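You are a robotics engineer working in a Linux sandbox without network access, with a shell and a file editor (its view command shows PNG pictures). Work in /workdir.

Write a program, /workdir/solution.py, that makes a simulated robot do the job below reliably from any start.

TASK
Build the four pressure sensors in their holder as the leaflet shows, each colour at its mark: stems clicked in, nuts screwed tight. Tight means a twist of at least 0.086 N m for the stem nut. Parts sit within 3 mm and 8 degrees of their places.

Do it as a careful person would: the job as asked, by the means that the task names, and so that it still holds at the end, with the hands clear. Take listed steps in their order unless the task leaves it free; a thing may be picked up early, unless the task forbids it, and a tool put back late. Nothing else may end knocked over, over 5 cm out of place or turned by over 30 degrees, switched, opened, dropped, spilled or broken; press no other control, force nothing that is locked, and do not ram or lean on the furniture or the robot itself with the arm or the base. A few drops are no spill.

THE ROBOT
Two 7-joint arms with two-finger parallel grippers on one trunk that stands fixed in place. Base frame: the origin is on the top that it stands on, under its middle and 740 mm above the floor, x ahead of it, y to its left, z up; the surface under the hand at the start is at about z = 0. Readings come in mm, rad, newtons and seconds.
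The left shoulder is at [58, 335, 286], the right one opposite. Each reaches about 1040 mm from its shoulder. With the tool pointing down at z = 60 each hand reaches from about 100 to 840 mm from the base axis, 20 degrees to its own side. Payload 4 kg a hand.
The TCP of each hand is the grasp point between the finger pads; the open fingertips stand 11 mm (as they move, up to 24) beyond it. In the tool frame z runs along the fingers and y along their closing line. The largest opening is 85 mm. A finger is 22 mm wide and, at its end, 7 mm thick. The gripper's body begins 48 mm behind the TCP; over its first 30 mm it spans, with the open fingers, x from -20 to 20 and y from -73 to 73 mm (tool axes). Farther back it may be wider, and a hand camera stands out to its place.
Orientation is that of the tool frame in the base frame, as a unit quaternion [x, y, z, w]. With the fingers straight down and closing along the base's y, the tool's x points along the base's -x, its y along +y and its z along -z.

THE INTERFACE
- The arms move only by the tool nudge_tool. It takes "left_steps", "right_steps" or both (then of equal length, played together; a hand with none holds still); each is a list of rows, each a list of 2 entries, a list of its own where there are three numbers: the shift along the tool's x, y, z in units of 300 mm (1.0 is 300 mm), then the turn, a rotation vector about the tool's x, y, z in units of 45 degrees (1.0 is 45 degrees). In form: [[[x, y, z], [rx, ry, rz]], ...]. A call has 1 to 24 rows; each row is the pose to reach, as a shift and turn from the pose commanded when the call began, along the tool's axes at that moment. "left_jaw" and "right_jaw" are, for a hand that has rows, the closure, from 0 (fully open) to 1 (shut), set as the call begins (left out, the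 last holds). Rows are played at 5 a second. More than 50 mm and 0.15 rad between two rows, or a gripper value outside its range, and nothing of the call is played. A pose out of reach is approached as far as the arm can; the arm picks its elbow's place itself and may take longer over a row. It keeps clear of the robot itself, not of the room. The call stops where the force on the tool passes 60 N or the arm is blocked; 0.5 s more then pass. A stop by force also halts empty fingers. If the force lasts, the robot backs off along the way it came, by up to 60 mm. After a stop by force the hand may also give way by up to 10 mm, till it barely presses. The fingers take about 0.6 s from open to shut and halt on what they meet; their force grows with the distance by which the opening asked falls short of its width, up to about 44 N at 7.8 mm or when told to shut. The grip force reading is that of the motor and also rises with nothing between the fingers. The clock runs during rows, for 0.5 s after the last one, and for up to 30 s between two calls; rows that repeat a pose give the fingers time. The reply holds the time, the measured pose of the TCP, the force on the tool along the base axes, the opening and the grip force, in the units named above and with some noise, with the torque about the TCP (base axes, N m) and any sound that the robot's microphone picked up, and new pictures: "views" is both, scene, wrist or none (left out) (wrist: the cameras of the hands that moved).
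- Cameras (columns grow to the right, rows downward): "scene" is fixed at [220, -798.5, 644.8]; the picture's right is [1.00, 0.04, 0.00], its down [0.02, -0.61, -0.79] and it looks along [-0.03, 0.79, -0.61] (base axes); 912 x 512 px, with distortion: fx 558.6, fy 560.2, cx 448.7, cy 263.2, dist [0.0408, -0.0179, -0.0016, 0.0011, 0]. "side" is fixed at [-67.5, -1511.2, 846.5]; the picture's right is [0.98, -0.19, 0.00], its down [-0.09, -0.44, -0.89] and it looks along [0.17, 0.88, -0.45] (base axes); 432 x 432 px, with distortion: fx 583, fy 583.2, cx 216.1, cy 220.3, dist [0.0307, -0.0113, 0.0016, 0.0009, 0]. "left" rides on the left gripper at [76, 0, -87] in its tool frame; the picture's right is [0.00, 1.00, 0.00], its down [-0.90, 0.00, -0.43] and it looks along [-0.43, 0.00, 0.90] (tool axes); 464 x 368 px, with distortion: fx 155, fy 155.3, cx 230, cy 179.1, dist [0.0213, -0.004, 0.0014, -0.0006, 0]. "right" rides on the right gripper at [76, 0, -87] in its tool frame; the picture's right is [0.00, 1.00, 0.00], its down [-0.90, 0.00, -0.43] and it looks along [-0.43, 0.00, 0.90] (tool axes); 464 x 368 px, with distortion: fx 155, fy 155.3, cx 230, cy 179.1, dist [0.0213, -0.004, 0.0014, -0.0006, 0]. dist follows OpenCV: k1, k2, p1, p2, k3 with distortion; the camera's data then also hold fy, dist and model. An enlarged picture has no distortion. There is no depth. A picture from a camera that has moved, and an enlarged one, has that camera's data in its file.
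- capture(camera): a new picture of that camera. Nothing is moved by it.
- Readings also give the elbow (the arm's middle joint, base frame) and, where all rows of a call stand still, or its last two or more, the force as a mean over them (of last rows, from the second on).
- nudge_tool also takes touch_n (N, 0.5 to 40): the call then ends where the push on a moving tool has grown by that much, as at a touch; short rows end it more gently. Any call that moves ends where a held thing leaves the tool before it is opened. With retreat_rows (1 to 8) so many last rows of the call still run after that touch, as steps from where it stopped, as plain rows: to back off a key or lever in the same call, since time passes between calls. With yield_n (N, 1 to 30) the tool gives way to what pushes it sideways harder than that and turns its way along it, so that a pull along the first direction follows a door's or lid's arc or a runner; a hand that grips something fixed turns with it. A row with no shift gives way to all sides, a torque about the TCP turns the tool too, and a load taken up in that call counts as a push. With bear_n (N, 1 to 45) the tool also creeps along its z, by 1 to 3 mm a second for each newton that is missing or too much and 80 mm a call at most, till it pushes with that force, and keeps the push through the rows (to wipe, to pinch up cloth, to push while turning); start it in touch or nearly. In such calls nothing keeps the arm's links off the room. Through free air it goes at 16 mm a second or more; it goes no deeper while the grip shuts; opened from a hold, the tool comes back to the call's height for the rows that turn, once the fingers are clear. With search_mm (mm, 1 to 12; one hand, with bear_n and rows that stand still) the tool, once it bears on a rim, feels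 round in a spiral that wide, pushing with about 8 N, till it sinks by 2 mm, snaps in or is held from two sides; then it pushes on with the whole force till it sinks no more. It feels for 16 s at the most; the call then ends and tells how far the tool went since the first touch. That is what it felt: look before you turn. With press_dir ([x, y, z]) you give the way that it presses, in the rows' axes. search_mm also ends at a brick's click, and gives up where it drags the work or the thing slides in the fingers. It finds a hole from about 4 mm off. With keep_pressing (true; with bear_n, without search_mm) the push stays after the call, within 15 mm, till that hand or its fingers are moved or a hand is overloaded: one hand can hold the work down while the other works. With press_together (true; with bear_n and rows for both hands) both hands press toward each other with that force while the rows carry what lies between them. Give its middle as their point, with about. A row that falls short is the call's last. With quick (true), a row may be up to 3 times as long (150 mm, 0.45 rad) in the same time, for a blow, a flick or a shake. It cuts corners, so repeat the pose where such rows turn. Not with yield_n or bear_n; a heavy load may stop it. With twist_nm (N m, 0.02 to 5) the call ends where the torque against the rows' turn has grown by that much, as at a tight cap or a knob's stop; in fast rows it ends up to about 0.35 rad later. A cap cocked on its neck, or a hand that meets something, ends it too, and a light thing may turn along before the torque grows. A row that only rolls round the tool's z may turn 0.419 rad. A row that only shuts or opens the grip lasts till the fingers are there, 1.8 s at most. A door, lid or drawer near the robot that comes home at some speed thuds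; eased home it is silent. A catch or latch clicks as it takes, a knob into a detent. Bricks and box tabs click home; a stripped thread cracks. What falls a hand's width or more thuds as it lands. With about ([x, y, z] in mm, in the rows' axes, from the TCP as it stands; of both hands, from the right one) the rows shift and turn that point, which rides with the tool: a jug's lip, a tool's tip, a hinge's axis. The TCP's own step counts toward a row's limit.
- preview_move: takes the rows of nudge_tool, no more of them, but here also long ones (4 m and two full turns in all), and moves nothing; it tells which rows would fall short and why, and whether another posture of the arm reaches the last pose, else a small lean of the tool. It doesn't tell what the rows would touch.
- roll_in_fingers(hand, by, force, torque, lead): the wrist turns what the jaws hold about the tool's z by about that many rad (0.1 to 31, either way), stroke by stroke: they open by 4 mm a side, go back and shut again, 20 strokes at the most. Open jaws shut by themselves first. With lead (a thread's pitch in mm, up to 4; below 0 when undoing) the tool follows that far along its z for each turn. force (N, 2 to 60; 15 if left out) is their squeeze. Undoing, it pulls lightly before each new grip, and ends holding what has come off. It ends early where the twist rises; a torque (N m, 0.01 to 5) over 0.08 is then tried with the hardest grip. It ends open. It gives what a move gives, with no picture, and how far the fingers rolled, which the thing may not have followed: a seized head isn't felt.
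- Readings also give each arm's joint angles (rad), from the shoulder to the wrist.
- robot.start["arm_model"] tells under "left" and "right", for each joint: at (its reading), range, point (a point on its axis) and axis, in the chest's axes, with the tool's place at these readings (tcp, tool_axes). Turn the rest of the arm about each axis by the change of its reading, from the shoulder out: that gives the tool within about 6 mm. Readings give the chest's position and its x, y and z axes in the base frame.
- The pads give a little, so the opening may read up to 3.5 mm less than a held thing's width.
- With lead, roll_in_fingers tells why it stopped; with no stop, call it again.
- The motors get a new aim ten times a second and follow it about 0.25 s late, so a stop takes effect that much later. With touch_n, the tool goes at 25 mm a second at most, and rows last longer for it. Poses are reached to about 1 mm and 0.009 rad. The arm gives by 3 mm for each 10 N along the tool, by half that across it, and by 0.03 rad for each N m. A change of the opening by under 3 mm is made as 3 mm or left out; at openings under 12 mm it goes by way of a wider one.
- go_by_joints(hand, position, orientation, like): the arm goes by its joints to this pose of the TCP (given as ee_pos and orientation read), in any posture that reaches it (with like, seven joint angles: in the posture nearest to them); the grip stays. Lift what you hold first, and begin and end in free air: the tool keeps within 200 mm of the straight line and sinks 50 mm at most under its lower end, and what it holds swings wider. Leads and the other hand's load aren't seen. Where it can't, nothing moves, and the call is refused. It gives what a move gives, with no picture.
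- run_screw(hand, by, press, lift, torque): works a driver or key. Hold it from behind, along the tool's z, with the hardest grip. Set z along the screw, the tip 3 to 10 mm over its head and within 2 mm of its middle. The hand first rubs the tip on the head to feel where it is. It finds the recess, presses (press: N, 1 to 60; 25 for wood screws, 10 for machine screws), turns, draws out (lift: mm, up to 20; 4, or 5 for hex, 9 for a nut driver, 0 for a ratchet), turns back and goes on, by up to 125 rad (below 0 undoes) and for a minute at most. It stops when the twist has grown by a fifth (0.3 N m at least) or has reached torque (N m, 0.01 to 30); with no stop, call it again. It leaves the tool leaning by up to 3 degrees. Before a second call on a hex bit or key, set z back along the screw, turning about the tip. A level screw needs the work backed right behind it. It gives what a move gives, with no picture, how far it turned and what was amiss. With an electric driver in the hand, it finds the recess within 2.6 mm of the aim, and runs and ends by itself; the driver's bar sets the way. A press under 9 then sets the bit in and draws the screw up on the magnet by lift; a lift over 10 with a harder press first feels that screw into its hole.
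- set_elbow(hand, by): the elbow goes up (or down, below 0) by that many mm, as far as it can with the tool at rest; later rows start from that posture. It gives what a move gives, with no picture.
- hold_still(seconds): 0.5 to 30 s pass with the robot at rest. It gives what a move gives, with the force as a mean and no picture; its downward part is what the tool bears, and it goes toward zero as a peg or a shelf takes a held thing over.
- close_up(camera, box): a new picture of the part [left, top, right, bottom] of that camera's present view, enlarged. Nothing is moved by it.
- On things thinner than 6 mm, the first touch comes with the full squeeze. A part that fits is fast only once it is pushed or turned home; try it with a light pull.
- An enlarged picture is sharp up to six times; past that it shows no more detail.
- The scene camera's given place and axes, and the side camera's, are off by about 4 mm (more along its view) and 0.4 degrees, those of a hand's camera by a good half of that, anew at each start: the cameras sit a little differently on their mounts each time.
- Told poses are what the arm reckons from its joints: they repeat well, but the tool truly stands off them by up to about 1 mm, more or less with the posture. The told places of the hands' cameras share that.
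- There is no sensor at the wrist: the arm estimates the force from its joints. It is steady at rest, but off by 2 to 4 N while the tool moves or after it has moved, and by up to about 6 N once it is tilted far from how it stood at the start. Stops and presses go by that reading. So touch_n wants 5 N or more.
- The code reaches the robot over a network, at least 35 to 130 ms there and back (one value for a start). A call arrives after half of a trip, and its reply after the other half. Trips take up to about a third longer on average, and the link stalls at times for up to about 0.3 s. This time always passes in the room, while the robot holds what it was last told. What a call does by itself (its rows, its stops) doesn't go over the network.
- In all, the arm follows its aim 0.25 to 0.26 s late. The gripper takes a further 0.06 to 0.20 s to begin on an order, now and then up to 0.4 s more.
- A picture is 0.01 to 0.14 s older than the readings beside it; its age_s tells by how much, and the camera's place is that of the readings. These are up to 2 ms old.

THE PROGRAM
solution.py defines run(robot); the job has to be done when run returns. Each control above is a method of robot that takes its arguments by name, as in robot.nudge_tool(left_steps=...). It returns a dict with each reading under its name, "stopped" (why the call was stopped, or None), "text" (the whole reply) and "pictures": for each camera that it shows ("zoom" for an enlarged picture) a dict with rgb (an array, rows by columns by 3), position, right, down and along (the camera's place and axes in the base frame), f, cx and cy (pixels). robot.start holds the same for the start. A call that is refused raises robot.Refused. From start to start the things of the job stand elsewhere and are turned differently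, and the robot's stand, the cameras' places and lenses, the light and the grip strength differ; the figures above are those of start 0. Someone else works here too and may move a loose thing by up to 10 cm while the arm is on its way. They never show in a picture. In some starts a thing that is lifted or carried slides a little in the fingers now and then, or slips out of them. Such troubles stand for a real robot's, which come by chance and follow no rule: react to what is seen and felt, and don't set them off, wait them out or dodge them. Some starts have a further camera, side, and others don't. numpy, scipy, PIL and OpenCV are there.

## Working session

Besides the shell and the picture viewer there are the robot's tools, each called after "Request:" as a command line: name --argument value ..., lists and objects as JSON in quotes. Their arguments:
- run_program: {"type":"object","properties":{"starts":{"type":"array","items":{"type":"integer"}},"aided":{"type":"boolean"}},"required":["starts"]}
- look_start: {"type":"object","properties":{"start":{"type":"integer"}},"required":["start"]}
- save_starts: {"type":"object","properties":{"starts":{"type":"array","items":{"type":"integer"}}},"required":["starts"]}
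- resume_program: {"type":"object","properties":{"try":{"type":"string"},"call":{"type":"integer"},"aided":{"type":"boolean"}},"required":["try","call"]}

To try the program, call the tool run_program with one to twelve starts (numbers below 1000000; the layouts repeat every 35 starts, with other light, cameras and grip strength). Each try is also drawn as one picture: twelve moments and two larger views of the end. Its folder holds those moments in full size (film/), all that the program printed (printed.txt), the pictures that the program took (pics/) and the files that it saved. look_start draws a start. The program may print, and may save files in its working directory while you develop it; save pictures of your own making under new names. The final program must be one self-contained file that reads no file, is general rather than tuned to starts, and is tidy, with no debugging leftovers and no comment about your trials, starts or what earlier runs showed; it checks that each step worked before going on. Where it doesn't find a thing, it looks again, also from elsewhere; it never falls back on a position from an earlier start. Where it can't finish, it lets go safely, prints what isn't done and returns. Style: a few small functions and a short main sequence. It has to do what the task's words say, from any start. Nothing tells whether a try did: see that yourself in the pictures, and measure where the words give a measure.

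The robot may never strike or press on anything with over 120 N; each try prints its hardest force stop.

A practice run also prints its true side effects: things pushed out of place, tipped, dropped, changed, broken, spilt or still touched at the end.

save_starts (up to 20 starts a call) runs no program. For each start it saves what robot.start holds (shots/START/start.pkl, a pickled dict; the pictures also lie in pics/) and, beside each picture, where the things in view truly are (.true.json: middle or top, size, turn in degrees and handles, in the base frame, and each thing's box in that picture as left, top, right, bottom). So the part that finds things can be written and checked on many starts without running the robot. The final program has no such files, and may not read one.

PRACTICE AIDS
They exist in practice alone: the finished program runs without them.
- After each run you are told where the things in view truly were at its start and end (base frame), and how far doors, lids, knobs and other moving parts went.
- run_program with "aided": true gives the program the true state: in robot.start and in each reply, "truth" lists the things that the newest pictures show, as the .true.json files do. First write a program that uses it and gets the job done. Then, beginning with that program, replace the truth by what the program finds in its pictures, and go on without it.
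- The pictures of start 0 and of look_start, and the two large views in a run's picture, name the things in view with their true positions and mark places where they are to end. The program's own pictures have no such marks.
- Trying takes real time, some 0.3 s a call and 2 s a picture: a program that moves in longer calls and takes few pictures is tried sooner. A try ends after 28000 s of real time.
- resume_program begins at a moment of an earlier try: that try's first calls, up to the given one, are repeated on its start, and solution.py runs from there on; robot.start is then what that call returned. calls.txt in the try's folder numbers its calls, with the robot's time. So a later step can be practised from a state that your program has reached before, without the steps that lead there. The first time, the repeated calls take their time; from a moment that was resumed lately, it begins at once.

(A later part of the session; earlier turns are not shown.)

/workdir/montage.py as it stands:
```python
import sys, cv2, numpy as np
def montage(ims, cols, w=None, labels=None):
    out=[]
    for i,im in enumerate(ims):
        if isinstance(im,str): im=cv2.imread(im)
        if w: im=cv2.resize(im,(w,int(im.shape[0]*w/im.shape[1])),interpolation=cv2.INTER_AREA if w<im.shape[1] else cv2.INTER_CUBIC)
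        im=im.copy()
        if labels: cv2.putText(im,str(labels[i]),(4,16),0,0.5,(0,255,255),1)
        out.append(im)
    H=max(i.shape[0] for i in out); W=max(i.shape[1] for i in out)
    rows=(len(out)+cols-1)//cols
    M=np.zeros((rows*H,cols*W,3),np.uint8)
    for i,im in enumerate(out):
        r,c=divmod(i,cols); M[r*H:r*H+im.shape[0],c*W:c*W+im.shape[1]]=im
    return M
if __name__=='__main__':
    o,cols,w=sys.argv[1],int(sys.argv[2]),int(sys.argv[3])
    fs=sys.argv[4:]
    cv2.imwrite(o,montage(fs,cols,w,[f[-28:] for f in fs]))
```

```bash
cd /workdir && ls && wc -l src/*.py && cat src/a_geom.py src/b_shapes.py
```

```text
ba.py
colstat.py
data.py
devlib.py
exp.py
lib.py
meas.py
montage.py
mos.py
padfit.py
pics
plotlay.py
runs
shots
showlog.py
solution.py
src
start0
t_all.py
t_fix.py
tab.py
tmp
  115 src/a_geom.py
  162 src/b_shapes.py
  165 src/c_vision.py
  143 src/d_scene.py
  585 total
"""Builds four pressure sensors in their holder: sensors, stems, grommets, nuts. Lengths in mm, angles in rad."""
from dataclasses import dataclass, replace
from functools import lru_cache
from itertools import permutations, product

import cv2
import numpy as np
from numpy.linalg import inv, norm
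from scipy.spatial import ConvexHull
from scipy.spatial.transform import Rotation as Rot

X, Y, UP = np.eye(3)
DEG = np.pi / 180


# ---------------------------------------------------------------- geometry

def unit(v):
    v = np.asarray(v, float)
    return v / np.maximum(norm(v, axis=-1, keepdims=True), 1e-9)


def wrap(angle, period=2 * np.pi):
    return (angle + period / 2) % period - period / 2


def turn(axis, angle):
    """Rotation matrix about a unit axis; a stack of them for an array of angles."""
    k = np.cross(np.eye(3), axis)
    angle = np.asarray(angle, float)[..., None, None]
    return np.eye(3) + np.sin(angle) * k + (1 - np.cos(angle)) * (k @ k)


def frame(rotation=np.eye(3), origin=(0, 0, 0)):
    rotation, origin = np.asarray(rotation, float), np.asarray(origin, float)
    out = np.zeros(np.broadcast_shapes(rotation.shape[:-2], origin.shape[:-1]) + (4, 4))
    out[..., :3, :3], out[..., :3, 3], out[..., 3, 3] = rotation, origin, 1
    return out


def carried(pose, points):
    """Points given in a frame (or a stack of frames), in the frame's parent."""
    return points @ np.swapaxes(pose[..., :3, :3], -1, -2) + pose[..., None, :3, 3]


def local(pose, points):
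    return (points - pose[:3, 3]) @ pose[:3, :3]


def shifted(pose, shift):
    return frame(origin=shift) @ pose


def grid(*axes):
    return np.stack(np.meshgrid(*axes, indexing="ij"), -1).reshape(-1, len(axes)).astype(float)


def span(low, high, step):
    return np.linspace(low, high, int(np.ceil(abs(high - low) / step - 1e-6)) + 1)


class Chain:
    """Forward and inverse kinematics of one arm, for stacks of postures and poses."""

    def __init__(self, model, chest):
        self.axes = unit(np.array(model["axis"]) @ chest[:3, :3].T)
        self.points = np.array(model["point"]) @ chest[:3, :3].T + chest[:3, 3]
        self.tool = chest @ frame(Rot.from_matrix(np.transpose(model["tool_axes"])).as_matrix(), model["tcp"])
        self.limits = np.array(model["range"])
        self.tool, self.points, self.axes = self.forward(-np.array(model["at"]))

    def forward(self, q):
        """The tool's pose, and a point on and the direction of each joint's axis."""
        at, points, axes = frame(origin=np.zeros(q.shape[:-1] + (3,))), [], []
        for i, (point, axis) in enumerate(zip(self.points, self.axes)):
            points.append(at[..., :3, :3] @ point + at[..., :3, 3])
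            axes.append(at[..., :3, :3] @ axis)
            rotation = turn(axis, q[..., i])
            at = at @ frame(rotation, point - rotation @ point)
        return at @ self.tool, np.stack(points, -2), np.stack(axes, -2)

    def slack(self, q):
        return np.minimum(q - self.limits[:, 0], self.limits[:, 1] - q)

    def guess(self, poses, swivel):
        """Closed form for the arm without its small link offsets; swivel 0 has the elbow on top."""
        heights, signs = self.points[:, 2], np.sign(self.axes[:, 2] + self.axes[:, 1])
        upper, fore = heights[3] - heights[1], heights[5] - heights[3]
        wrist = poses[:, :3, 3] - (self.tool[2, 3] - heights[5]) * poses[:, :3, 2] - self.points[1]
        length = np.clip(norm(wrist, axis=1, keepdims=True), upper - fore + 5, upper + fore - 5)
        ahead = unit(wrist)
        aside = unit(np.cross(UP, ahead))
        along = (upper ** 2 - fore ** 2 + length ** 2) / (2 * length)
        out = np.cos(swivel) * np.cross(ahead, aside) + np.sin(swivel) * aside
        elbow = along * ahead + np.sqrt(upper ** 2 - along ** 2) * out
        first, second, hinge = unit(elbow), unit(length * ahead - elbow), np.cross(out, ahead)
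        shoulder = np.stack([np.cross(hinge, first), hinge, first], -1)
        hand = np.stack([np.cross(hinge, second), hinge, second], -2) @ poses[:, :3, :3] @ self.tool[:3, :3].T

        def zyz(m):
            return [np.arctan2(m[:, 1, 2], m[:, 0, 2]), np.arccos(np.clip(m[:, 2, 2], -1, 1)),
                    np.arctan2(m[:, 2, 1], -m[:, 2, 0])]

        return np.stack(zyz(shoulder) + [np.arccos(np.sum(first * second, 1))] + zyz(hand), -1) * signs

    def refine(self, poses, q, rounds=5):
        """The postures nearest to q that reach the poses, and which of them do."""
        for _ in range(rounds):
            tool, points, axes = self.forward(q)
            twist = np.cross(tool[:, :3, :3], poses[:, :3, :3], axis=1).sum(2) / 2
            miss = np.concatenate([poses[:, :3, 3] - tool[:, :3, 3], 300 * twist], 1)
            rates = np.concatenate([np.cross(axes, tool[:, None, :3, 3] - points), 300 * axes], 2)
            step = rates @ np.linalg.solve(rates.transpose(0, 2, 1) @ rates + 20 * np.eye(6), miss[..., None])
            q = q + np.clip(step[..., 0], -0.3, 0.3)
        return q, norm(miss, axis=1) < 1


# ---------------------------------------------------------------- shapes

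class Solid:
    """A convex piece of a thing; look names what sets it off from its background in a picture."""

    def __init__(self, *loops, look=None):
        self.corners, self.look = np.vstack(loops), look
        self.planes = np.unique(ConvexHull(self.corners).equations.round(5), axis=0).astype(np.float32)

    def distance(self, points):
        return (self.planes[:, :3] @ points.T + self.planes[:, 3:]).max(0)

    def hides(self, eye, points, slack):
        """Which lines of sight enter the solid more than slack before their points."""
        rates = self.planes[:, :3] @ unit(points - eye).T + 1e-9
        crossings = -(self.planes[:, :3] @ eye + self.planes[:, 3])[:, None] / rates
        enter, leave = np.where(rates < 0, crossings, 0).max(0), np.where(rates > 0, crossings, np.inf).min(0)
        return enter < np.minimum(leave, norm(points - eye, axis=1) - slack)

    def rim(self, eye):
        """The corners on the contour, anticlockwise as the eye sees them."""
        rays = self.corners - eye
        ahead = unit(rays.mean(0))
        aside = unit(np.cross(ahead, rays[0] + 0.1))
        flat = rays @ np.stack([aside, np.cross(aside, ahead)], 1) / (rays @ ahead)[:, None]
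        return self.corners[cv2.convexHull(np.float32(1000 * flat), returnPoints=False)[:, 0]]


def ring(radius, z, sides=18, x=0, y=0):
    angles = np.arange(sides) * 2 * np.pi / sides
    return np.stack([x + radius * np.cos(angles), y + radius * np.sin(angles), np.full(sides, z)], 1)


def oblong(length, width, z, x=0, y=0):
    return np.array([[x + a * length / 2, y + b * width / 2, z] for a, b in ((1, 1), (-1, 1), (-1, -1), (1, -1))])


def block(length, width, low, high, x=0, y=0, look=None):
    return Solid(oblong(length, width, low, x, y), oblong(length, width, high, x, y), look=look)


def lathed(*profile, sides=18, look=None):
    return Solid(*[ring(radius, z, sides) for radius, z in profile], look=look)


@dataclass(eq=False)
class Shape:
    name: str
    solids: list
    prints: tuple = ()      # flat figures on it, each with its look
    grain: float = 2.0      # spacing of the points that trace its outline
    sides: int = 1          # in how many turns about its z it looks the same
    rests: tuple = ()       # ways to lie on a level support, the most useful first
    holds: tuple = ()       # closing direction, middle, width and drawback of each way to grip it
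    seat: float = 0.0       # height of its foot when built in

    def __post_init__(self):
        self.corners = np.vstack([solid.corners for solid in self.solids])
        self.middle = (self.corners.min(0) + self.corners.max(0)) / 2
        self.radius = norm(self.corners - self.middle, axis=1).max()
        self.height = self.corners[:, 2].max()


@dataclass(eq=False)
class Thing:
    shape: Shape
    pose: np.ndarray = None
    colour: str = "dark"

    def __str__(self):
        return f"{self.colour} {self.shape.name}"

    @property
    def middle(self):
        return carried(self.pose, self.shape.middle)[0]

    def at(self, pose):
        return replace(self, pose=pose)

    def distance(self, points):
        inside = np.float32(local(self.pose, points))
        return np.min([solid.distance(inside) for solid in self.shape.solids], 0)


def resting(middle, height, axis=X, degrees=0):
    """A pose with the point at that height of the shape's axis above the origin."""
    return frame(turn(axis, degrees * DEG), height * UP) @ frame(origin=-middle * UP)


COLOURS = ("red", "yellow", "green", "blue")
POCKETS = (-105, -35, 35, 105)
MARK_ROW = -49
BAR_HOLES = (-75, -25, 25, 75)
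ROUND = 24
HEXAGON = 7.4 / np.cos(30 * DEG)
SLOPE = turn(X, 63 * DEG)

SENSOR = Shape(
    "sensor",
    [Solid(oblong(50, 20, 0), oblong(50, 20, 17), *[oblong(a, b, z) for a, b in ((56, 20), (50, 26)) for z in (3, 14)],
           look="own")],
    prints=[(oblong(9.2, 18.4, 17, x), "plain") for x in (-18, 18)] + [(ring(4.8, 17), "dark")],
    grain=4, sides=2, seat=8,
    rests=[resting(8.5, 8.5), resting(8.5, 13, X, 90), resting(8.5, 8.5, X, 180), resting(8.5, 28, Y, 90)],
    holds=[(Y, (x, 0, z), 26, abs(x) / 20) for x in (-14, 0, 14) for z in (6, 12)]
    + [(X, (0, 0, z), 56, 0.7) for z in (6, 12)] + [(UP, (0, y, 8.5), 17, 1) for y in (-4, 4)])
STEM = Shape(
    "stem",
    [lathed((3, 0), (4.45, 1.5), (4.45, 9), look="brass"), lathed((8, 9), (8, 12), look="own"),
     lathed((5, 12), (5, 39), (3.7, 41), look="own"), lathed((3.7, 41), (3.7, 54), look="own")],
    sides=ROUND, seat=16,
    rests=[resting(27, 6.4, Y, 96)],
    holds=[(Y, (0, 0, 33), 10, 0), (Y, (0, 0, 25), 10, 0), (Y, (0, 0, 48), 7.4, 2), (Y, (0, 0, 10.5), 16, 2),
           (UP, (0, 0, 27), 54, 1.5), (-UP, (0, 0, 27), 54, 1.5)])
GROMMET = Shape(
    "grommet", [lathed((7.9, 0), (8.9, 1), (8.9, 8), (7.9, 9), look="dark")],
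    prints=[(ring(5.7, 8.3), "dark"), (ring(5.7, 0.7)[::-1], "dark")],
    sides=ROUND, seat=28,
    rests=[resting(4.5, 4.5), resting(4.5, 8.9, X, 90)],
    holds=[(Y, (0, 0, 6), 17.8, 0)])
NUT = Shape(
    "nut", [lathed((9, 0), (9, 2), look="own"), lathed((HEXAGON, 2), (HEXAGON, 20), (7.6, 21), sides=6, look="own")],
    grain=1.5, sides=6, seat=37,
    rests=[resting(10.5, 10.5), resting(10.5, 8.3, X, 95), resting(10.5, 10.5, X, 180)],
    holds=[(Y, (0, 0, 12), 14.8, 0), (Y, (0, 0, 17), 14.8, 0.5), (UP, (0, 0, 10.5), 21, 1.5)])
HOLDER = Shape(
    "holder",
    [block(340, 106, 0, 8, y=-9), block(280, 72, 8, 15)]
    + [Solid(ring(5, 8, 6, x, y), ring(5, 11.5, 6, x, y)) for x in (-159, 159) for y in (34, -50)],
    prints=[(oblong(44, 20, 8.3, x, MARK_ROW), "vivid") for x in POCKETS], grain=4)
POCKET_RIMS = replace(HOLDER, prints=HOLDER.prints + [(oblong(27.2, 57, 15, x), "any") for x in POCKETS], grain=8)
MARK = Shape("mark", [block(44, 20, 0, 1)])
BAR = Shape("stem block", [block(200, 44, 0, 16, look="wood")],
            prints=[(ring(4.8, 16, x=x), "dark") for x in BAR_HOLES], grain=8, sides=2, rests=[frame()])
CARTON = Shape("carton", [block(150, 120, 0, 80, look="wood")], grain=15, sides=2, rests=[frame()])
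LEAFLET = Shape("leaflet", [Solid(oblong(420, 193, 0, y=96.5), oblong(420, 297, 0, y=148.5) @ SLOPE.T)],
                prints=[(oblong(420, 297, 1, y=148.5) @ SLOPE.T, "light"), (oblong(135, 43, 1, 125, 66) @ SLOPE.T, "dark")],
                grain=25)


def fingertip(opening):
    """How far the fingertips stand beyond the TCP."""
    return np.sqrt(57.15 ** 2 - (opening / 2 - 6) ** 2) - 32.8


@lru_cache(None)
def gripper(opening):
    """The hand at that opening: the fingers as its camera sees them, and balls (centre, radius) that fill all of it."""
    half, tip = opening / 2, fingertip(opening)
    finger = [(11, half, half + 7, tip - 40, tip, 1), (9, half + 7, half + 14, tip - 40, tip - 7, 2),
              (11, half + 7, half + 20, tip - 40, tip - 20, 4), (20, half + 2, half + 28, tip - 62, tip - 33, 8),
              (20, half / 2 + 4, max(half + 32, 66), -90, tip - 58, 12)]
    boxes = [((-x, min(side * a, side * b), back), (x, max(side * a, side * b), front), radius)
             for x, a, b, back, front, radius in finger for side in (-1, 1)] + [((-30, -38, -90), (30, 38, -48), 14)]
    fingers = Shape("hand", [Solid(grid(*zip(low, high))) for low, high, _ in boxes])
    boxes += [((-60, -18, -116), (103, 18, -74), 12), ((-40, -40, -140), (40, 40, -76), 20),
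              ((20, -47, -175), (85, 47, -135), 14), ((-46, -46, -350), (46, 46, -120), 46)]
    balls = [grid(*[span(a + radius, b - radius, max(5, 1.3 * radius)) for a, b in zip(low, high)], [radius])
             for low, high, radius in boxes]
    return fingers, np.vstack(balls)
```

```bash
cd /workdir && cat src/c_vision.py src/d_scene.py
```

```text
# ---------------------------------------------------------------- pictures

HUES = {"red": (-3, 22), "yellow": (-83, 14), "green": (-148, 22), "blue": (125, 32), "wood": (-55, 13),
        "brass": (-72, 22)}


class View:
    """An undistorted picture with its camera's pose; screens are the things known to stand in it."""

    def __init__(self, picture, correction=np.eye(4), screens=()):
        axes = Rot.from_matrix(np.stack([picture[name] for name in ("right", "down", "along")], 1)).as_matrix()
        self.pose = frame(axes, picture["position"]) @ correction
        self.f, self.centre = picture["f"], np.array([picture["cx"], picture["cy"]]) - 0.33
        self.rgb, self.screens, self.layers = np.float32(picture["rgb"]), list(screens), {}

    @property
    def eye(self):
        return self.pose[:3, 3]

    def pixels(self, points):
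        inside = local(self.pose, points)
        return np.float32(inside[..., :2] * (self.f / np.maximum(inside[..., 2:], 1e-3)) + self.centre)

    def shows(self, points, margin=0):
        pixels = self.pixels(points)
        return ((pixels >= margin) & (pixels <= np.array(self.rgb.shape[1::-1]) - 1 - margin)).all(-1)

    def sample(self, image, points):
        """The image at a table of points; nan outside the picture."""
        return cv2.remap(image, self.pixels(points), None, cv2.INTER_LINEAR, borderValue=(np.nan,) * 3)

    def layer(self, look):
        """How much each pixel has that look; a clear edge is a step of 1."""
        if not self.layers:
            smooth = cv2.GaussianBlur(self.rgb, (0, 0), 0.7)
            tints = (smooth[::4, ::4] + 1).reshape(-1, 3)
            tints /= tints.mean(1, keepdims=True)
            cast = np.median(tints[np.ptp(tints, axis=1) <= max(0.3, np.ptp(tints, axis=1).min())], 0)
            burnt = np.clip((smooth[..., 1:2] - 225) / 25, 0, 1)
            red, green, blue = cv2.split(np.log(smooth / (cast + burnt * (1 - cast)) + 8))
            strength, self.hue = cv2.cartToPolar(red - green, blue - green, angleInDegrees=True)
            light = 3 * np.log(cv2.transform(smooth, np.full((1, 3), 1 / 3)) + 8)
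            self.layers = {"vivid": np.clip((strength - 0.15) / 0.3, 0, 1), "light": light, "dark": -light}
            self.layers["plain"] = 1 - self.layers["vivid"]
        if look not in self.layers:
            hue, width = HUES[look]
            self.layers[look] = self.layers["vivid"] * np.clip((width - abs(wrap(self.hue - hue, 360))) / 6 + 0.5, 0, 1)
        return self.layers[look]

    def contrast(self, look, points, outward):
        if look == "any":
            return abs(self.contrast("light", points, outward))
        layer = self.layer(look)
        return np.clip(self.sample(layer, points - outward) - self.sample(layer, points + outward), -1, 1)

    def outline(self, thing, others=()):
        """A thing's edges, look by look: points on them, the outward directions there, and which are in sight."""
        eye, solids, edges = local(thing.pose, self.eye), thing.shape.solids, {}
        loops = [(solid.rim(eye), solid.look, solid) for solid in solids if solid.look]
        loops += [(loop, look, None) for loop, look in thing.shape.prints if np.linalg.det(eye - loop[:3]) > 0]
        for loop, look, owner in loops:
            sides = np.roll(loop, -1, 0) - loop
            lengths = np.r_[0, np.cumsum(norm(np.cross(sides, unit(eye - loop)), axis=1) + 1e-6)]
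            places = np.interp(np.arange(0.5, lengths[-1] / thing.shape.grain) * thing.shape.grain, lengths,
                               np.arange(len(lengths)))
            index = places.astype(int) % len(loop)
            points = loop[index] + (places % 1)[:, None] * sides[index]
            outward = unit(np.cross(sides[index], eye - points))
            bare = np.ones(len(points), bool)
            for solid in solids:
                if owner and solid.look and solid is not owner:
                    bare &= ~solid.hides(eye, points + 0.7 * outward, -np.inf)
            edges.setdefault(thing.colour if look == "own" else look, []).append(np.hstack([points, outward])[bare])
        for look, found in edges.items():
            found = np.vstack(found)
            points, outward = carried(thing.pose, found[:, :3]), found[:, 3:] @ thing.pose[:3, :3].T
            seen = ~self.hidden(np.vstack([points + outward, points - outward]), others).reshape(2, -1).any(0)
            if len(points):
                yield look, points, outward, seen

    def hidden(self, points, others=()):
        covered, rays = np.zeros(len(points), bool), unit(points - self.eye)
        for other in self.screens + list(others):
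            offset = other.middle - self.eye
            if (offset @ offset - (rays @ offset) ** 2 < other.shape.radius ** 2).any():
                eye, inside = local(other.pose, self.eye), local(other.pose, points)
                for solid in other.shape.solids:
                    covered |= solid.hides(eye, inside, 1.5)
        return covered

    def edge(self, look, points, outward, reach):
        """How far outward of each point the picture shows that edge, how clearly, and a pixel's size there."""
        pixel = np.median(local(self.pose, points)[:, 2]) / self.f
        steps = np.linspace(-1, 1, 21) * max(reach, 2 * pixel)
        near = max(0.8 * pixel, steps[1] - steps[0]) * outward
        line = points + steps[:, None, None] * outward
        slope = norm(self.sample(self.rgb, line + near) - self.sample(self.rgb, line - near), axis=2)
        strength = np.nan_to_num(slope / (slope + 40) * np.clip(2 * self.contrast(look, line, 2.5 * near), 0, 1))
        peak = strength.max(0)
        weights = np.maximum(strength - 0.75 * peak, 0) + 1e-9
        return steps @ weights / weights.sum(0), np.clip(peak / 0.15 - 0.3, 0, 1), pixel


def search(views, thing, poses, shifts, probe, others=()):
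    """Of the poses, each moved by each of the shifts, the one whose outline shows best, and its score (1 at most)."""
    best = -1.0, None
    for pose in poses:
        edges = [(view.contrast(look, points + shifts[:, None], probe * outward), seen)
                 for view in views for look, points, outward, seen in view.outline(thing.at(pose), others)]
        if edges:
            contrasts, seen = map(np.hstack, zip(*edges))
            pictured = np.isfinite(contrasts)
            count = 0.65 * pictured[:, seen].sum(1) + 0.35 * np.maximum(pictured.sum(1), len(seen) / len(views))
            scores = np.nansum(contrasts[:, seen], 1) / count
            if scores.max() > best[0]:
                best = scores.max(), shifted(pose, shifts[scores.argmax()])
    return best


def likeness(views, thing, others=(), probe=1.2):
    return search(views, thing, [thing.pose], np.zeros((1, 3)), probe, others)[0]


def freedom(slide, swing, axes=np.eye(3)):
    """How far a thing may be off along (mm) and about (degrees) the given axes."""
    return np.kron(np.eye(2), axes) * np.r_[slide, np.multiply(swing, DEG)]


def fit(views, thing, spread, others=(), reaches=(3, 2, 1, 1)):
    """The thing, slid and turned until its outline lies on the edges in the pictures."""
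    used = np.zeros(6)
    for reach in reaches:
        rows, middle = [np.zeros((0, 9))], thing.middle
        for view in views:
            for look, points, outward, seen in view.outline(thing, others):
                gaps, clear, pixel = view.edge(look, points, outward, reach)
                rates = np.hstack([outward, np.cross(points - middle, outward)]) @ spread
                rows.append(np.c_[rates, gaps, clear * seen, np.full(len(gaps), 0.15 + 0.5 * abs(pixel))])
        rows, step = np.vstack(rows), np.zeros(6)
        rates, (gaps, clear, noise) = rows[:, :6], rows[:, 6:].T
        for tolerance in (1, 0.5, 0.25, 0.1):
            weights = clear / noise ** 2 / (1 + ((gaps - rates @ step) / (noise + tolerance * reach)) ** 2) ** 2
            step = np.linalg.solve((rates.T * weights) @ rates + np.eye(6), rates.T @ (weights * gaps) - used)
        used += step
        move = spread @ step
        thing = thing.at(frame(Rot.from_rotvec(move[3:]).as_matrix(), middle + move[:3]) @ shifted(thing.pose, -middle))
    return thing


def pad_faces(opening):
    """The light side faces of both fingers, which the hand's camera sees."""
    end = fingertip(opening) - 4.52
    faces = [oblong(34.07, 5.1, 11, 34.07 / 2 - end, side * (opening / 2 + 4.13)) @ turn(Y, 90 * DEG).T for side in (-1, 1)]
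    return Shape("pads", [Solid(*faces, np.zeros((1, 3)))], prints=[(face, "light") for face in faces], grain=1.2)


def calibrate(views, tool, opening):
    """What has to be added to the told pose of a hand's camera for the fingers to show where they are."""
    pads = Thing(pad_faces(opening), tool)
    for shifts in grid(*[span(-9, 9, 0.8)] * 3), grid([0], [0], span(-5, 5, 0.2)):
        pose = search(views, pads, [pads.pose], shifts @ tool[:3, :3].T, 0.6)[1]
        pads = fit(views, pads.at(frame(tool[:3, :3], pose[:3, 3])), freedom([3] * 3, [0.3] * 3), reaches=(0.8, 0.5, 0.3))
    return inv(views[0].pose) @ tool @ inv(pads.pose) @ views[0].pose


# ---------------------------------------------------------------- finding things

LEVEL = freedom([10, 10, 0], [0, 0, 10])
TABLE = ((-60, 1200), (-780, 780))


def patches(views, look, known, area=TABLE, height=8, step=3):
    """Connected groups of places at that height that have the look and are not covered by a known thing."""
    axes = [span(*limits, step) for limits in area]
    cells = grid(*axes, [height]).reshape(len(axes[0]), -1, 3)
    marked = np.zeros(cells.shape[:2], bool)
    for view in views:
        layer = view.layer(look)
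        if look == "dark":
            width = int(30 * view.f / view.eye[2]) | 1
            layer = cv2.morphologyEx(layer, cv2.MORPH_TOPHAT, np.ones((width, width))) / 4
        found = view.sample(layer, cells) > 0.5
        found[found] = (unit(view.eye - cells[found])[:, 2] > 0.6) & ~view.hidden(cells[found], known)
        marked |= found
    for thing in known:
        marked[marked] = thing.distance(cells[marked]) > 4
    marked = cv2.morphologyEx(np.uint8(marked), cv2.MORPH_CLOSE, np.ones((3, 3)))
    count, labels = cv2.connectedComponents(marked)
    stout = cv2.erode(marked, np.ones((2, 2))) > 0
    return [cells[labels == label] for label in np.unique(labels[stout])]


def best_views(views, points):
    """The views that show any of the points from the camera place that looks on them most steeply."""
    points = np.reshape(points, (-1, 3))
    showing = [view for view in views if view.shows(points).any()]

    def merit(view):
        alike = [other for other in showing if norm(other.eye - view.eye) < 5]
        shown = np.any([other.shows(points, 12) for other in alike], 0) & ~view.hidden(points)
        return unit(view.eye - points.mean(0))[2] + shown.mean(), alike

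    return max(map(merit, showing), key=lambda pair: pair[0], default=(0, []))[1]


def support(things, places):
    """The height of the holder, block or sensor that is well under each place."""
    heights = np.arange(0.5, 26)
    columns = (places[:, None] * [1, 1, 0] + grid([-3, 3], [-3, 3], heights)).reshape(-1, 3)
    filled = np.zeros(len(columns), bool)
    for thing in things:
        if thing.shape in (HOLDER, BAR, SENSOR):
            filled |= thing.distance(columns) < 0
    return (filled.reshape(len(places), 4, -1) * (heights + 0.5)).max(2).min(1)


def turnings(shape, rest, step):
    period = 2 * np.pi / (shape.sides if abs(rest[2, 2]) > 0.99 else 1)
    return frame(turn(UP, span(0, period, step)[:-1])) @ rest


def sockets(things):
    """The poses in which a stem can stand."""
    holes = {BAR: [(x, 0, 7) for x in BAR_HOLES], SENSOR: [(0, 0, 8)]}
    return [thing.pose @ frame(origin=hole) for thing in things for hole in holes.get(thing.shape, [])]


def match_patch(views, part, rest, cells, others):
    """The score and pose of the part, resting in that way, that best explains a patch."""
    size = np.ptp(carried(rest, part.shape.corners)[:, :2], axis=0).max()
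    views, place = best_views(views, cells), cells.mean(0) * [1, 1, 0]
    near = [other for other in others if other.distance(place[None])[0] < 60 + other.shape.height]
    matches = [search(views, part, [pose], grid(*[span(-6, 6, 2)] * 2, [0]), 3, near) for pose in sockets(near)
               if part.shape is STEM and norm(pose[:2, 3] - place[:2]) < 35]
    if views and norm(np.ptp(cells, axis=0)) > 0.45 * size:
        floor, rays = support(near, cells), views[0].eye - cells
        rise = floor + carried(rest, part.shape.middle)[0, 2] - cells[:, 2]
        spots = np.c_[(cells + rays * (rise / rays[:, 2])[:, None])[:, :2], floor]
        place[2] = floor.max()
        matches.append(search(views, part, shifted(turnings(part.shape, rest, 9 / size), place), spots - place, 3, near))
    score, pose = best_of(matches, 0.3)
    if pose is None:
        return 0.0, None
    part = fit(views, part.at(pose), LEVEL, near, reaches=(3, 2))
    return (score + likeness(views, part, near, 1.5)) / 2 - 0.1 * (rest is not part.shape.rests[0]), part.pose


def best_of(matches, least=0.0):
    return max([(least, None), *matches], key=lambda match: match[0])


def find_part(views, part, others, area=TABLE):
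    """The score and pose of the best match of a part within an area."""
    alike = [other for other in others if other.shape in (LEAFLET, CARTON)
             or (other.shape not in (HOLDER, MARK) if part.shape is GROMMET else other.colour == part.colour)]
    groups, matches = [cells for cells in patches(views, part.colour, alike, area) if len(cells) < 600], []
    for rest in part.shape.rests:
        if best_of(matches)[0] < 0.7:
            matches += [match_patch(views, part, rest, cells, others) for cells in groups]
    return best_of(matches)


def find_holder(views):
    """The holder, by its row of four marks."""
    marks = [cells.mean(0) for colour in COLOURS for cells in patches(views, colour, []) if 30 < len(cells) < 400]
    matches = []
    for first, last in permutations(marks, 2):
        place, yaw = (first + last) / 2, np.arctan2(*(last - first)[1::-1])
        if abs(norm(last - first) - np.ptp(POCKETS)) < 25 and min(norm(mark - place) for mark in marks) < 45:
            poses = frame(turn(UP, yaw + span(-6, 6, 1.5) * DEG), place) @ frame(origin=[0, -MARK_ROW, -8])
            shifts = grid(*[span(-14, 14, 2)] * 2, [0])
            matches.append(search(best_views(views, [first, place, last]), Thing(POCKET_RIMS), poses, shifts, 2))
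    pose = best_of(matches, 0.4)[1]
    return None if pose is None else fit(best_views(views, pose[:3, 3]), Thing(HOLDER, pose), LEVEL)


def find_marks(views, holder):
    """The holder's marks, each with its colour."""
    def amount(colour, x):
        spots = carried(holder.pose, grid([x - 16, x + 16], span(-6, 6, 3) + MARK_ROW, [8.3]))
        return sum(np.nansum(view.sample(view.layer(colour), spots[None])) for view in views)

    amounts = {(colour, x): amount(colour, x) for colour in COLOURS for x in POCKETS}
    order = max(permutations(COLOURS), key=lambda colours: sum(map(amounts.get, zip(colours, POCKETS))))
    return [Thing(MARK, holder.pose @ frame(origin=(x, MARK_ROW, 7.3)), colour) for colour, x in zip(order, POCKETS)]


def find_leaflet(views, holder):
    """The leaflet, which stands behind the holder and faces it."""
    leaflet = Thing(LEAFLET)
    poses = holder.pose @ frame(turn(UP, span(-40, 40, 3) * DEG), [0, 170, 0])
    shifts = grid(span(-360, 360, 10), span(-160, 160, 10), [0]) @ holder.pose[:3, :3].T
    return fit(views, leaflet.at(search(views, leaflet, poses, shifts, 9)[1]), 3 * LEVEL, reaches=(10, 6, 4))


def find_wooden(views, shape, known):
    """The stem block or the carton, if it shows."""
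    matches, step = [], shape.grain / 2
    for cells in patches(views, "wood", known, height=shape.height, step=step):
        place = cells.mean(0) * [1, 1, 0]
        if len(cells) * step ** 2 > 3000:
            poses, shifts = shifted(turnings(shape, frame(), 2 * step / shape.radius), place), cells * [1, 1, 0] - place
            matches.append(search(best_views(views, cells), Thing(shape), poses, shifts, step, known))
    pose = best_of(matches, 0.4)[1]
    return None if pose is None else fit(best_views(views, carried(pose, shape.corners)), Thing(shape, pose), LEVEL,
                                         known, reaches=(2 * step, step, step / 2))
```

```bash
cd /workdir && cat lib.py data.py devlib.py exp.py t_all.py
```

```text
import glob as _g
for _f in sorted(_g.glob('/workdir/src/*.py')): exec(compile(open(_f).read(),_f,'exec'))
import pickle,time,sys
from data import survey as survey_log,truth
from montage import montage
np.set_printoptions(precision=2,suppress=True,linewidth=170)
def draw(view,things,sc=2,others=(),at=None,half=None):
    im=cv2.resize(np.uint8(view.rgb[...,::-1]),None,fx=sc,fy=sc,interpolation=cv2.INTER_CUBIC)
    for t in things:
        if t is None or t.pose is None: continue
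        for look,p,o,seen in view.outline(t,[x for x in others if x is not t]):
            for (u,v),k in zip(view.pixels(p),seen):
                if abs(u)<5000 and abs(v)<5000: cv2.circle(im,(int(((u+.5)*sc-.5)*16),int(((v+.5)*sc-.5)*16)),16,(255,255,0) if k else (255,0,255),-1,cv2.LINE_AA,4)
    if at is not None:
        u,v=view.pixels(np.array(at,float)); im=cv2.getRectSubPix(im,(2*half,2*half),(float(u*sc),float(v*sc)))
    return im
def load_views(s):
    L=survey_log(s); corr={}
    for h in ('left','right'):
        corr[h]=pickle.load(open('tmp/padcorr.pkl','rb'))[2*s+(h=='right')]
    V={k:[View(P,corr[P['hand']],[Thing(gripper(85)[0],frame(P['R'],P['p']))]) for P in L if P['tag']==k] for k in('wide','tile')}
    return V['wide'],V['tile'],corr
NAMES={'sensor':'wheel sensor','stem':'sensor stem','grommet':'rubber grommet','nut':'stem nut'}
def scene(s):
    S={x.name:x for x in (SENSOR,STEM,NUT,GROMMET,HOLDER,BAR,CARTON,LEAFLET,MARK)}
    return [Thing(S[n],p,c) for n,p,c in pickle.load(open('tmp/scene%d.pkl'%s,'rb'))]
import pickle,glob,numpy as np,cv2,sys
from tab import things
def survey(s):
    d=glob.glob('runs/01[345]_start%d'%s)[0]
    return pickle.load(open(d+'/log.pkl','rb'))
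def truth(s):
    seen={}
    for t in things(s): seen[(t['name'],tuple(np.round(t['centre'])))]=t
    for P in survey(s):
        for t in P['truth'] or []:
            k=(t['name'],tuple(np.round(t['centre'])))
            if not any(k[0]==o[0] and np.linalg.norm(np.subtract(k[1],o[1]))<4 for o in seen): seen[k]=t
    return list(seen.values())
from meas import proj,montage,ortho
def crop(s,c,half=45,sc=2.0,L=None,z=None):
    L=L or [P for P in survey(s) if P['tag']=='tile']; best=None
    for P in L:
        u,v=proj(P,c); H,W=P['rgb'].shape[:2]; m=min(u,v,W-u,H-v)
        k=min(m,half*1.4)*10-np.linalg.norm(np.subtract(c,P['position']))
        if best is None or k>best[0]: best=(k,P)
    return ortho(best[1],c,(0,-1,0),(-1,0,0),(-half,half),(-half,half),sc,0,1.3)
import numpy as np, pickle, time, os
from scipy.spatial.transform import Rotation as Rot
def down(yaw=0.0, tilt=0.0):
    return Rot.from_euler('z',yaw,degrees=True).as_matrix() @ np.diag([-1.,1,-1]) @ Rot.from_euler('y',tilt,degrees=True).as_matrix()
class Bot:
    def __init__(s, robot):
        s.r=robot; s.last=robot.start; s.log=[]
    def call(s,name,**k):
        t=time.time()
        r=getattr(s.r,name)(**k)
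        if 'left_ee_pos' in r: s.last=r
        s.dt=time.time()-t
        return r
    def pose(s,h):
        return np.array(s.last[h+'_ee_pos'],float), Rot.from_quat(s.last[h+'_orientation']).as_matrix()
    def move(s,h,p,R=None,jaw=None,step=45,turn=0.13,hold=0,**k):
        while True:
            p0,R0=s.pose(h); R=R0 if R is None else R
            d=R0.T@(np.array(p,float)-p0); w=Rot.from_matrix(R0.T@R).as_rotvec()
            n=max(1,int(np.ceil(max(np.linalg.norm(d)/step,np.linalg.norm(w)/turn))))
            m=min(n,24-hold)
            rows=[[list(d*i/n/300),list(w*i/n/(np.pi/4))] for i in list(range(1,m+1))+[m]*hold]
            a={h+'_steps':rows}
            if jaw is not None: a[h+'_jaw']=jaw
            r=s.call('nudge_tool',**a,**k)
            if m==n or r['stopped']: return r
    def zoom(s,h,pt,half,tag=''):
        p,R=s.pose(h)
        c=R.T@(np.array(pt,float)-p)-[76,0,-87]
        a=np.radians(25.5); x=c[1]; y=c@[-np.cos(a),0,-np.sin(a)]; z=c@[-np.sin(a),0,np.cos(a)]
        P=s.r.start['pictures'].get(h,{'f':155,'cx':230,'cy':180})
        u,v=P['cx']+P['f']*x/z,P['cy']+P['f']*y/z; w=max(half*P['f']/z,30.7)
        box=[max(0,u-w*464/368),max(0,v-w),min(464,u+w*464/368),min(368,v+w)]
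        r=s.call('close_up',camera=h,box=[int(round(b)) for b in box])
        z=r['pictures']['zoom']; s.log.append(dict(z,hand=h,p=p,R=R,tag=tag,opening=s.last[h+'_opening'],truth=r.get('truth'),q=s.last[h+'_joint angles']))
        return r
    def fixed(s,cam,pt,half,tag='',P=None):
        P=P or s.r.start['pictures'].get(cam) or s.call('capture',camera=cam)['pictures'][cam]
        c=np.array(pt,float)-P['position']; z=c@P['along']; u=P['cx']+P['f']*(c@P['right'])/z; v=P['cy']+P['f']*(c@P['down'])/z
        H,W=P['rgb'].shape[:2]; w=max(half*P['f']/z,H/12)
        r=s.call('close_up',camera=cam,box=[int(max(0,u-w*W/H)),int(max(0,v-w)),int(min(W,u+w*W/H)),int(min(H,v+w))])
        s.log.append(dict(r['pictures']['zoom'],hand=cam,tag=tag,truth=r.get('truth')))
        return r
    def show(s,h,tag=''):
        r=s.last; print(tag,'t',r['time_s'],'p',r[h+'_ee_pos'],'F',r[h+'_contact_force'],'T',r[h+'_torque'],'open',r[h+'_opening'],r[h+'_grip_force'],'q',r[h+'_joint angles'],'stop',r['stopped'],'dt %.1f'%s.dt)
    def save(s): pickle.dump(s.log,open('log.pkl','wb'))
CAM=np.array([76.,0,-87])
def over(b,h,pt,yaw,height,tilt=0,off=(0,0)):
    R=down(yaw,tilt); p=np.array([pt[0]+off[0],pt[1]+off[1],height])-R@CAM
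    r=b.move(h,p,R,hold=1); b.show(h,'over')
def chain(b,h):
    d=b.r.start if 'arm_model' in b.r.start else pickle.load(open('/workdir/shots/0/start.pkl','rb'))
    return Chain(d['arm_model'][h],frame(np.transpose(d['chest axes']),d['chest position']))
def goto(b,h,p,R,sw=None):
    c=chain(b,h); T=frame(R,p)[None]; best=None
    for s in ([0,0.3,-0.3,0.6,-0.6] if sw is None else [sw]):
        g=c.guess(T,s)
        for flip in (0,1):
            g2=g.copy()
            if flip: g2[:,4]=wrap(g2[:,4]+np.pi); g2[:,6]=wrap(g2[:,6]+np.pi); g2[:,5]*=-1
            q,ok=c.refine(T,g2); sc=min(c.slack(q).min(),0.3)-0.2*abs(s)-0.1*flip
            if ok[0] and (best is None or sc>best[0]): best=(sc,q[0])
    r=b.call('go_by_joints',hand=h,position=list(map(float,p)),orientation=list(Rot.from_matrix(R).as_quat()),like=list(map(float,best[1])))
    pass
    b.call('hold_still',seconds=1.0)
def over(b,h,pt,yaw,height,tilt=0,off=(0,0)):
    R=down(yaw,tilt); p=np.array([pt[0]+off[0],pt[1]+off[1],height])-R@CAM
    goto(b,h,p,R)
def extra(r):
    return [l for l in r['text'].split('\n') if not l.startswith(('left_','right_','chest ','time_s')) and 'joints allow' not in l]
def sh(b,h,tag):
    r=b.last; print(tag,'t',r['time_s'],'p',r[h+'_ee_pos'],'F',r[h+'_contact_force'],'T',r[h+'_torque'],'open',r[h+'_opening'],r[h+'_grip_force'],'|',extra(r),'dt %.1f'%b.dt)
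def rel(b,h,d,n=1,hold=0,jaw=None,**k):
    p,R=b.pose(h); d=R.T@np.array(d,float)
    a={h+'_steps':[[list(d*i/n/300),[0,0,0]] for i in list(range(1,n+1))+[n]*hold]}
    if jaw is not None: a[h+'_jaw']=jaw
    return b.call('nudge_tool',**a,**k)
def exact(b,h,p,R=None):
    b.move(h,p,R,hold=3)
    for i in range(3):
        if np.linalg.norm(b.pose(h)[0]-p)<0.25: break
        b.move(h,p,R,hold=3)
def W(w): return 1-w/85
def near(b,pt,name):
    T=[t for t in b.call('capture',camera='scene')['truth'] if name in t['name']]
    t=min(T,key=lambda t:np.linalg.norm(np.array(t['centre'])-pt)); print('   TRUE',t['name'],t['centre'],t['yaw'],t['tilt'],{k:v for k,v in t.items() if k not in('name','centre','yaw','tilt','box','size')})
def shot(b,h,box,tag):
    r=b.call('close_up',camera=h,box=box); p,R=b.pose(h)
    b.log.append(dict(r['pictures']['zoom'],hand=h,p=p,R=R,tag=tag,opening=b.last[h+'_opening'],truth=r.get('truth'),q=b.last[h+'_joint angles']))
def station(b,h,p,R):
    b.move(h,p,R,hold=3)
    shot(b,h,[0,0,464,368],'wide')
    for l in (97,217):
        for t in (0,88): shot(b,h,[l,t,l+150,t+120],'tile')
def run(robot):
    b=Bot(robot)
    far=max(t['centre'][0] for t in robot.start['truth'])>800
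    for h in ('left','right'): b.move(h,[*b.pose(h)[0][:2],350])
    station(b,'left',[310,330,350],down(0))
    station(b,'right',[330,-380,350],down(0))
    station(b,'right',[310,-30,350],down(0))
    for h in ('left','right'):
        for w in (85,45,12):
            rel(b,h,[0,0,0],hold=2,jaw=W(w)); k={85:100,45:62,12:45}[w]; shot(b,h,[232-k,235-int(k*0.8),232+k,235+int(k*0.8)],'pads')
        rel(b,h,[0,0,0],hold=2,jaw=0)
    if far:
        station(b,'right',[600,-60,350],down(0))
        station(b,'right',[760,-80,300],down(20,-25))
    b.save()
import os; os.environ['OMP_NUM_THREADS']=os.environ['OPENBLAS_NUM_THREADS']='1'
from lib import *
cv2.setNumThreads(1)
from multiprocessing import Pool
def job(s):
    t0=time.time(); W,T,corr=load_views(s)
    h=find_holder(T); l=find_leaflet(W,h); b=find_wooden(T,BAR,[l]); c=find_wooden(W,CARTON,[l,b]); t1=time.time()
    f=lambda t,V,p=2:'-' if t is None else '%.2f'%likeness(V if p>2 else best_views(V,carried(t.pose,t.shape.corners)),t,probe=p)
    out='%d H%s %.0f L%s B%s C%s'%(s,f(h,T),np.arctan2(h.pose[1,0],h.pose[0,0])/DEG,f(l,W,6),f(b,T),f(c,W,6))
    known=[t for t in (h,l,b,c) if t]+find_marks(T,h); TR=truth(s); rows=[]
    for shape in (SENSOR,STEM,NUT,GROMMET):
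        for col in COLOURS:
            p=Thing(shape,None,col if shape is not GROMMET else 'dark')
            sc,pose=find_part(T,p,known)
            if pose is None: out+=' MISS '+str(p); continue
            p.pose=pose; V=best_views(T,p.middle)
            p=fit(V,p,LEVEL,known); sc2=likeness(V,p,known,2); known.append(p)
            e=min((p.middle-t['centre'] for t in TR if t['name']==NAMES[shape.name]),key=norm)
            rows.append((shape.name,sc,sc2,*e))
            if norm(e[:2])>5 or abs(e[2])>4 or sc<0.62: out+=' [%s %.2f %.2f %s tz%.1f]'%(p,sc,sc2,e.round(0),p.pose[2,2])
    pickle.dump([(t.shape.name,t.pose,t.colour) for t in known],open('tmp/scene%d.pkl'%s,'wb'))
    print(out,'%.0f+%.0fs'%(t1-t0,time.time()-t1),flush=True); return rows
R=sum(Pool(2).map(job,eval(sys.argv[1]),1),[])
for n in NAMES:
    A=np.array([r[1:] for r in R if r[0]==n]); A=A[norm(A[:,2:],axis=1)<8]; print(n,len(A),'min',A[:,:2].min(0),'mean',A.mean(0),'std',A.std(0))
```

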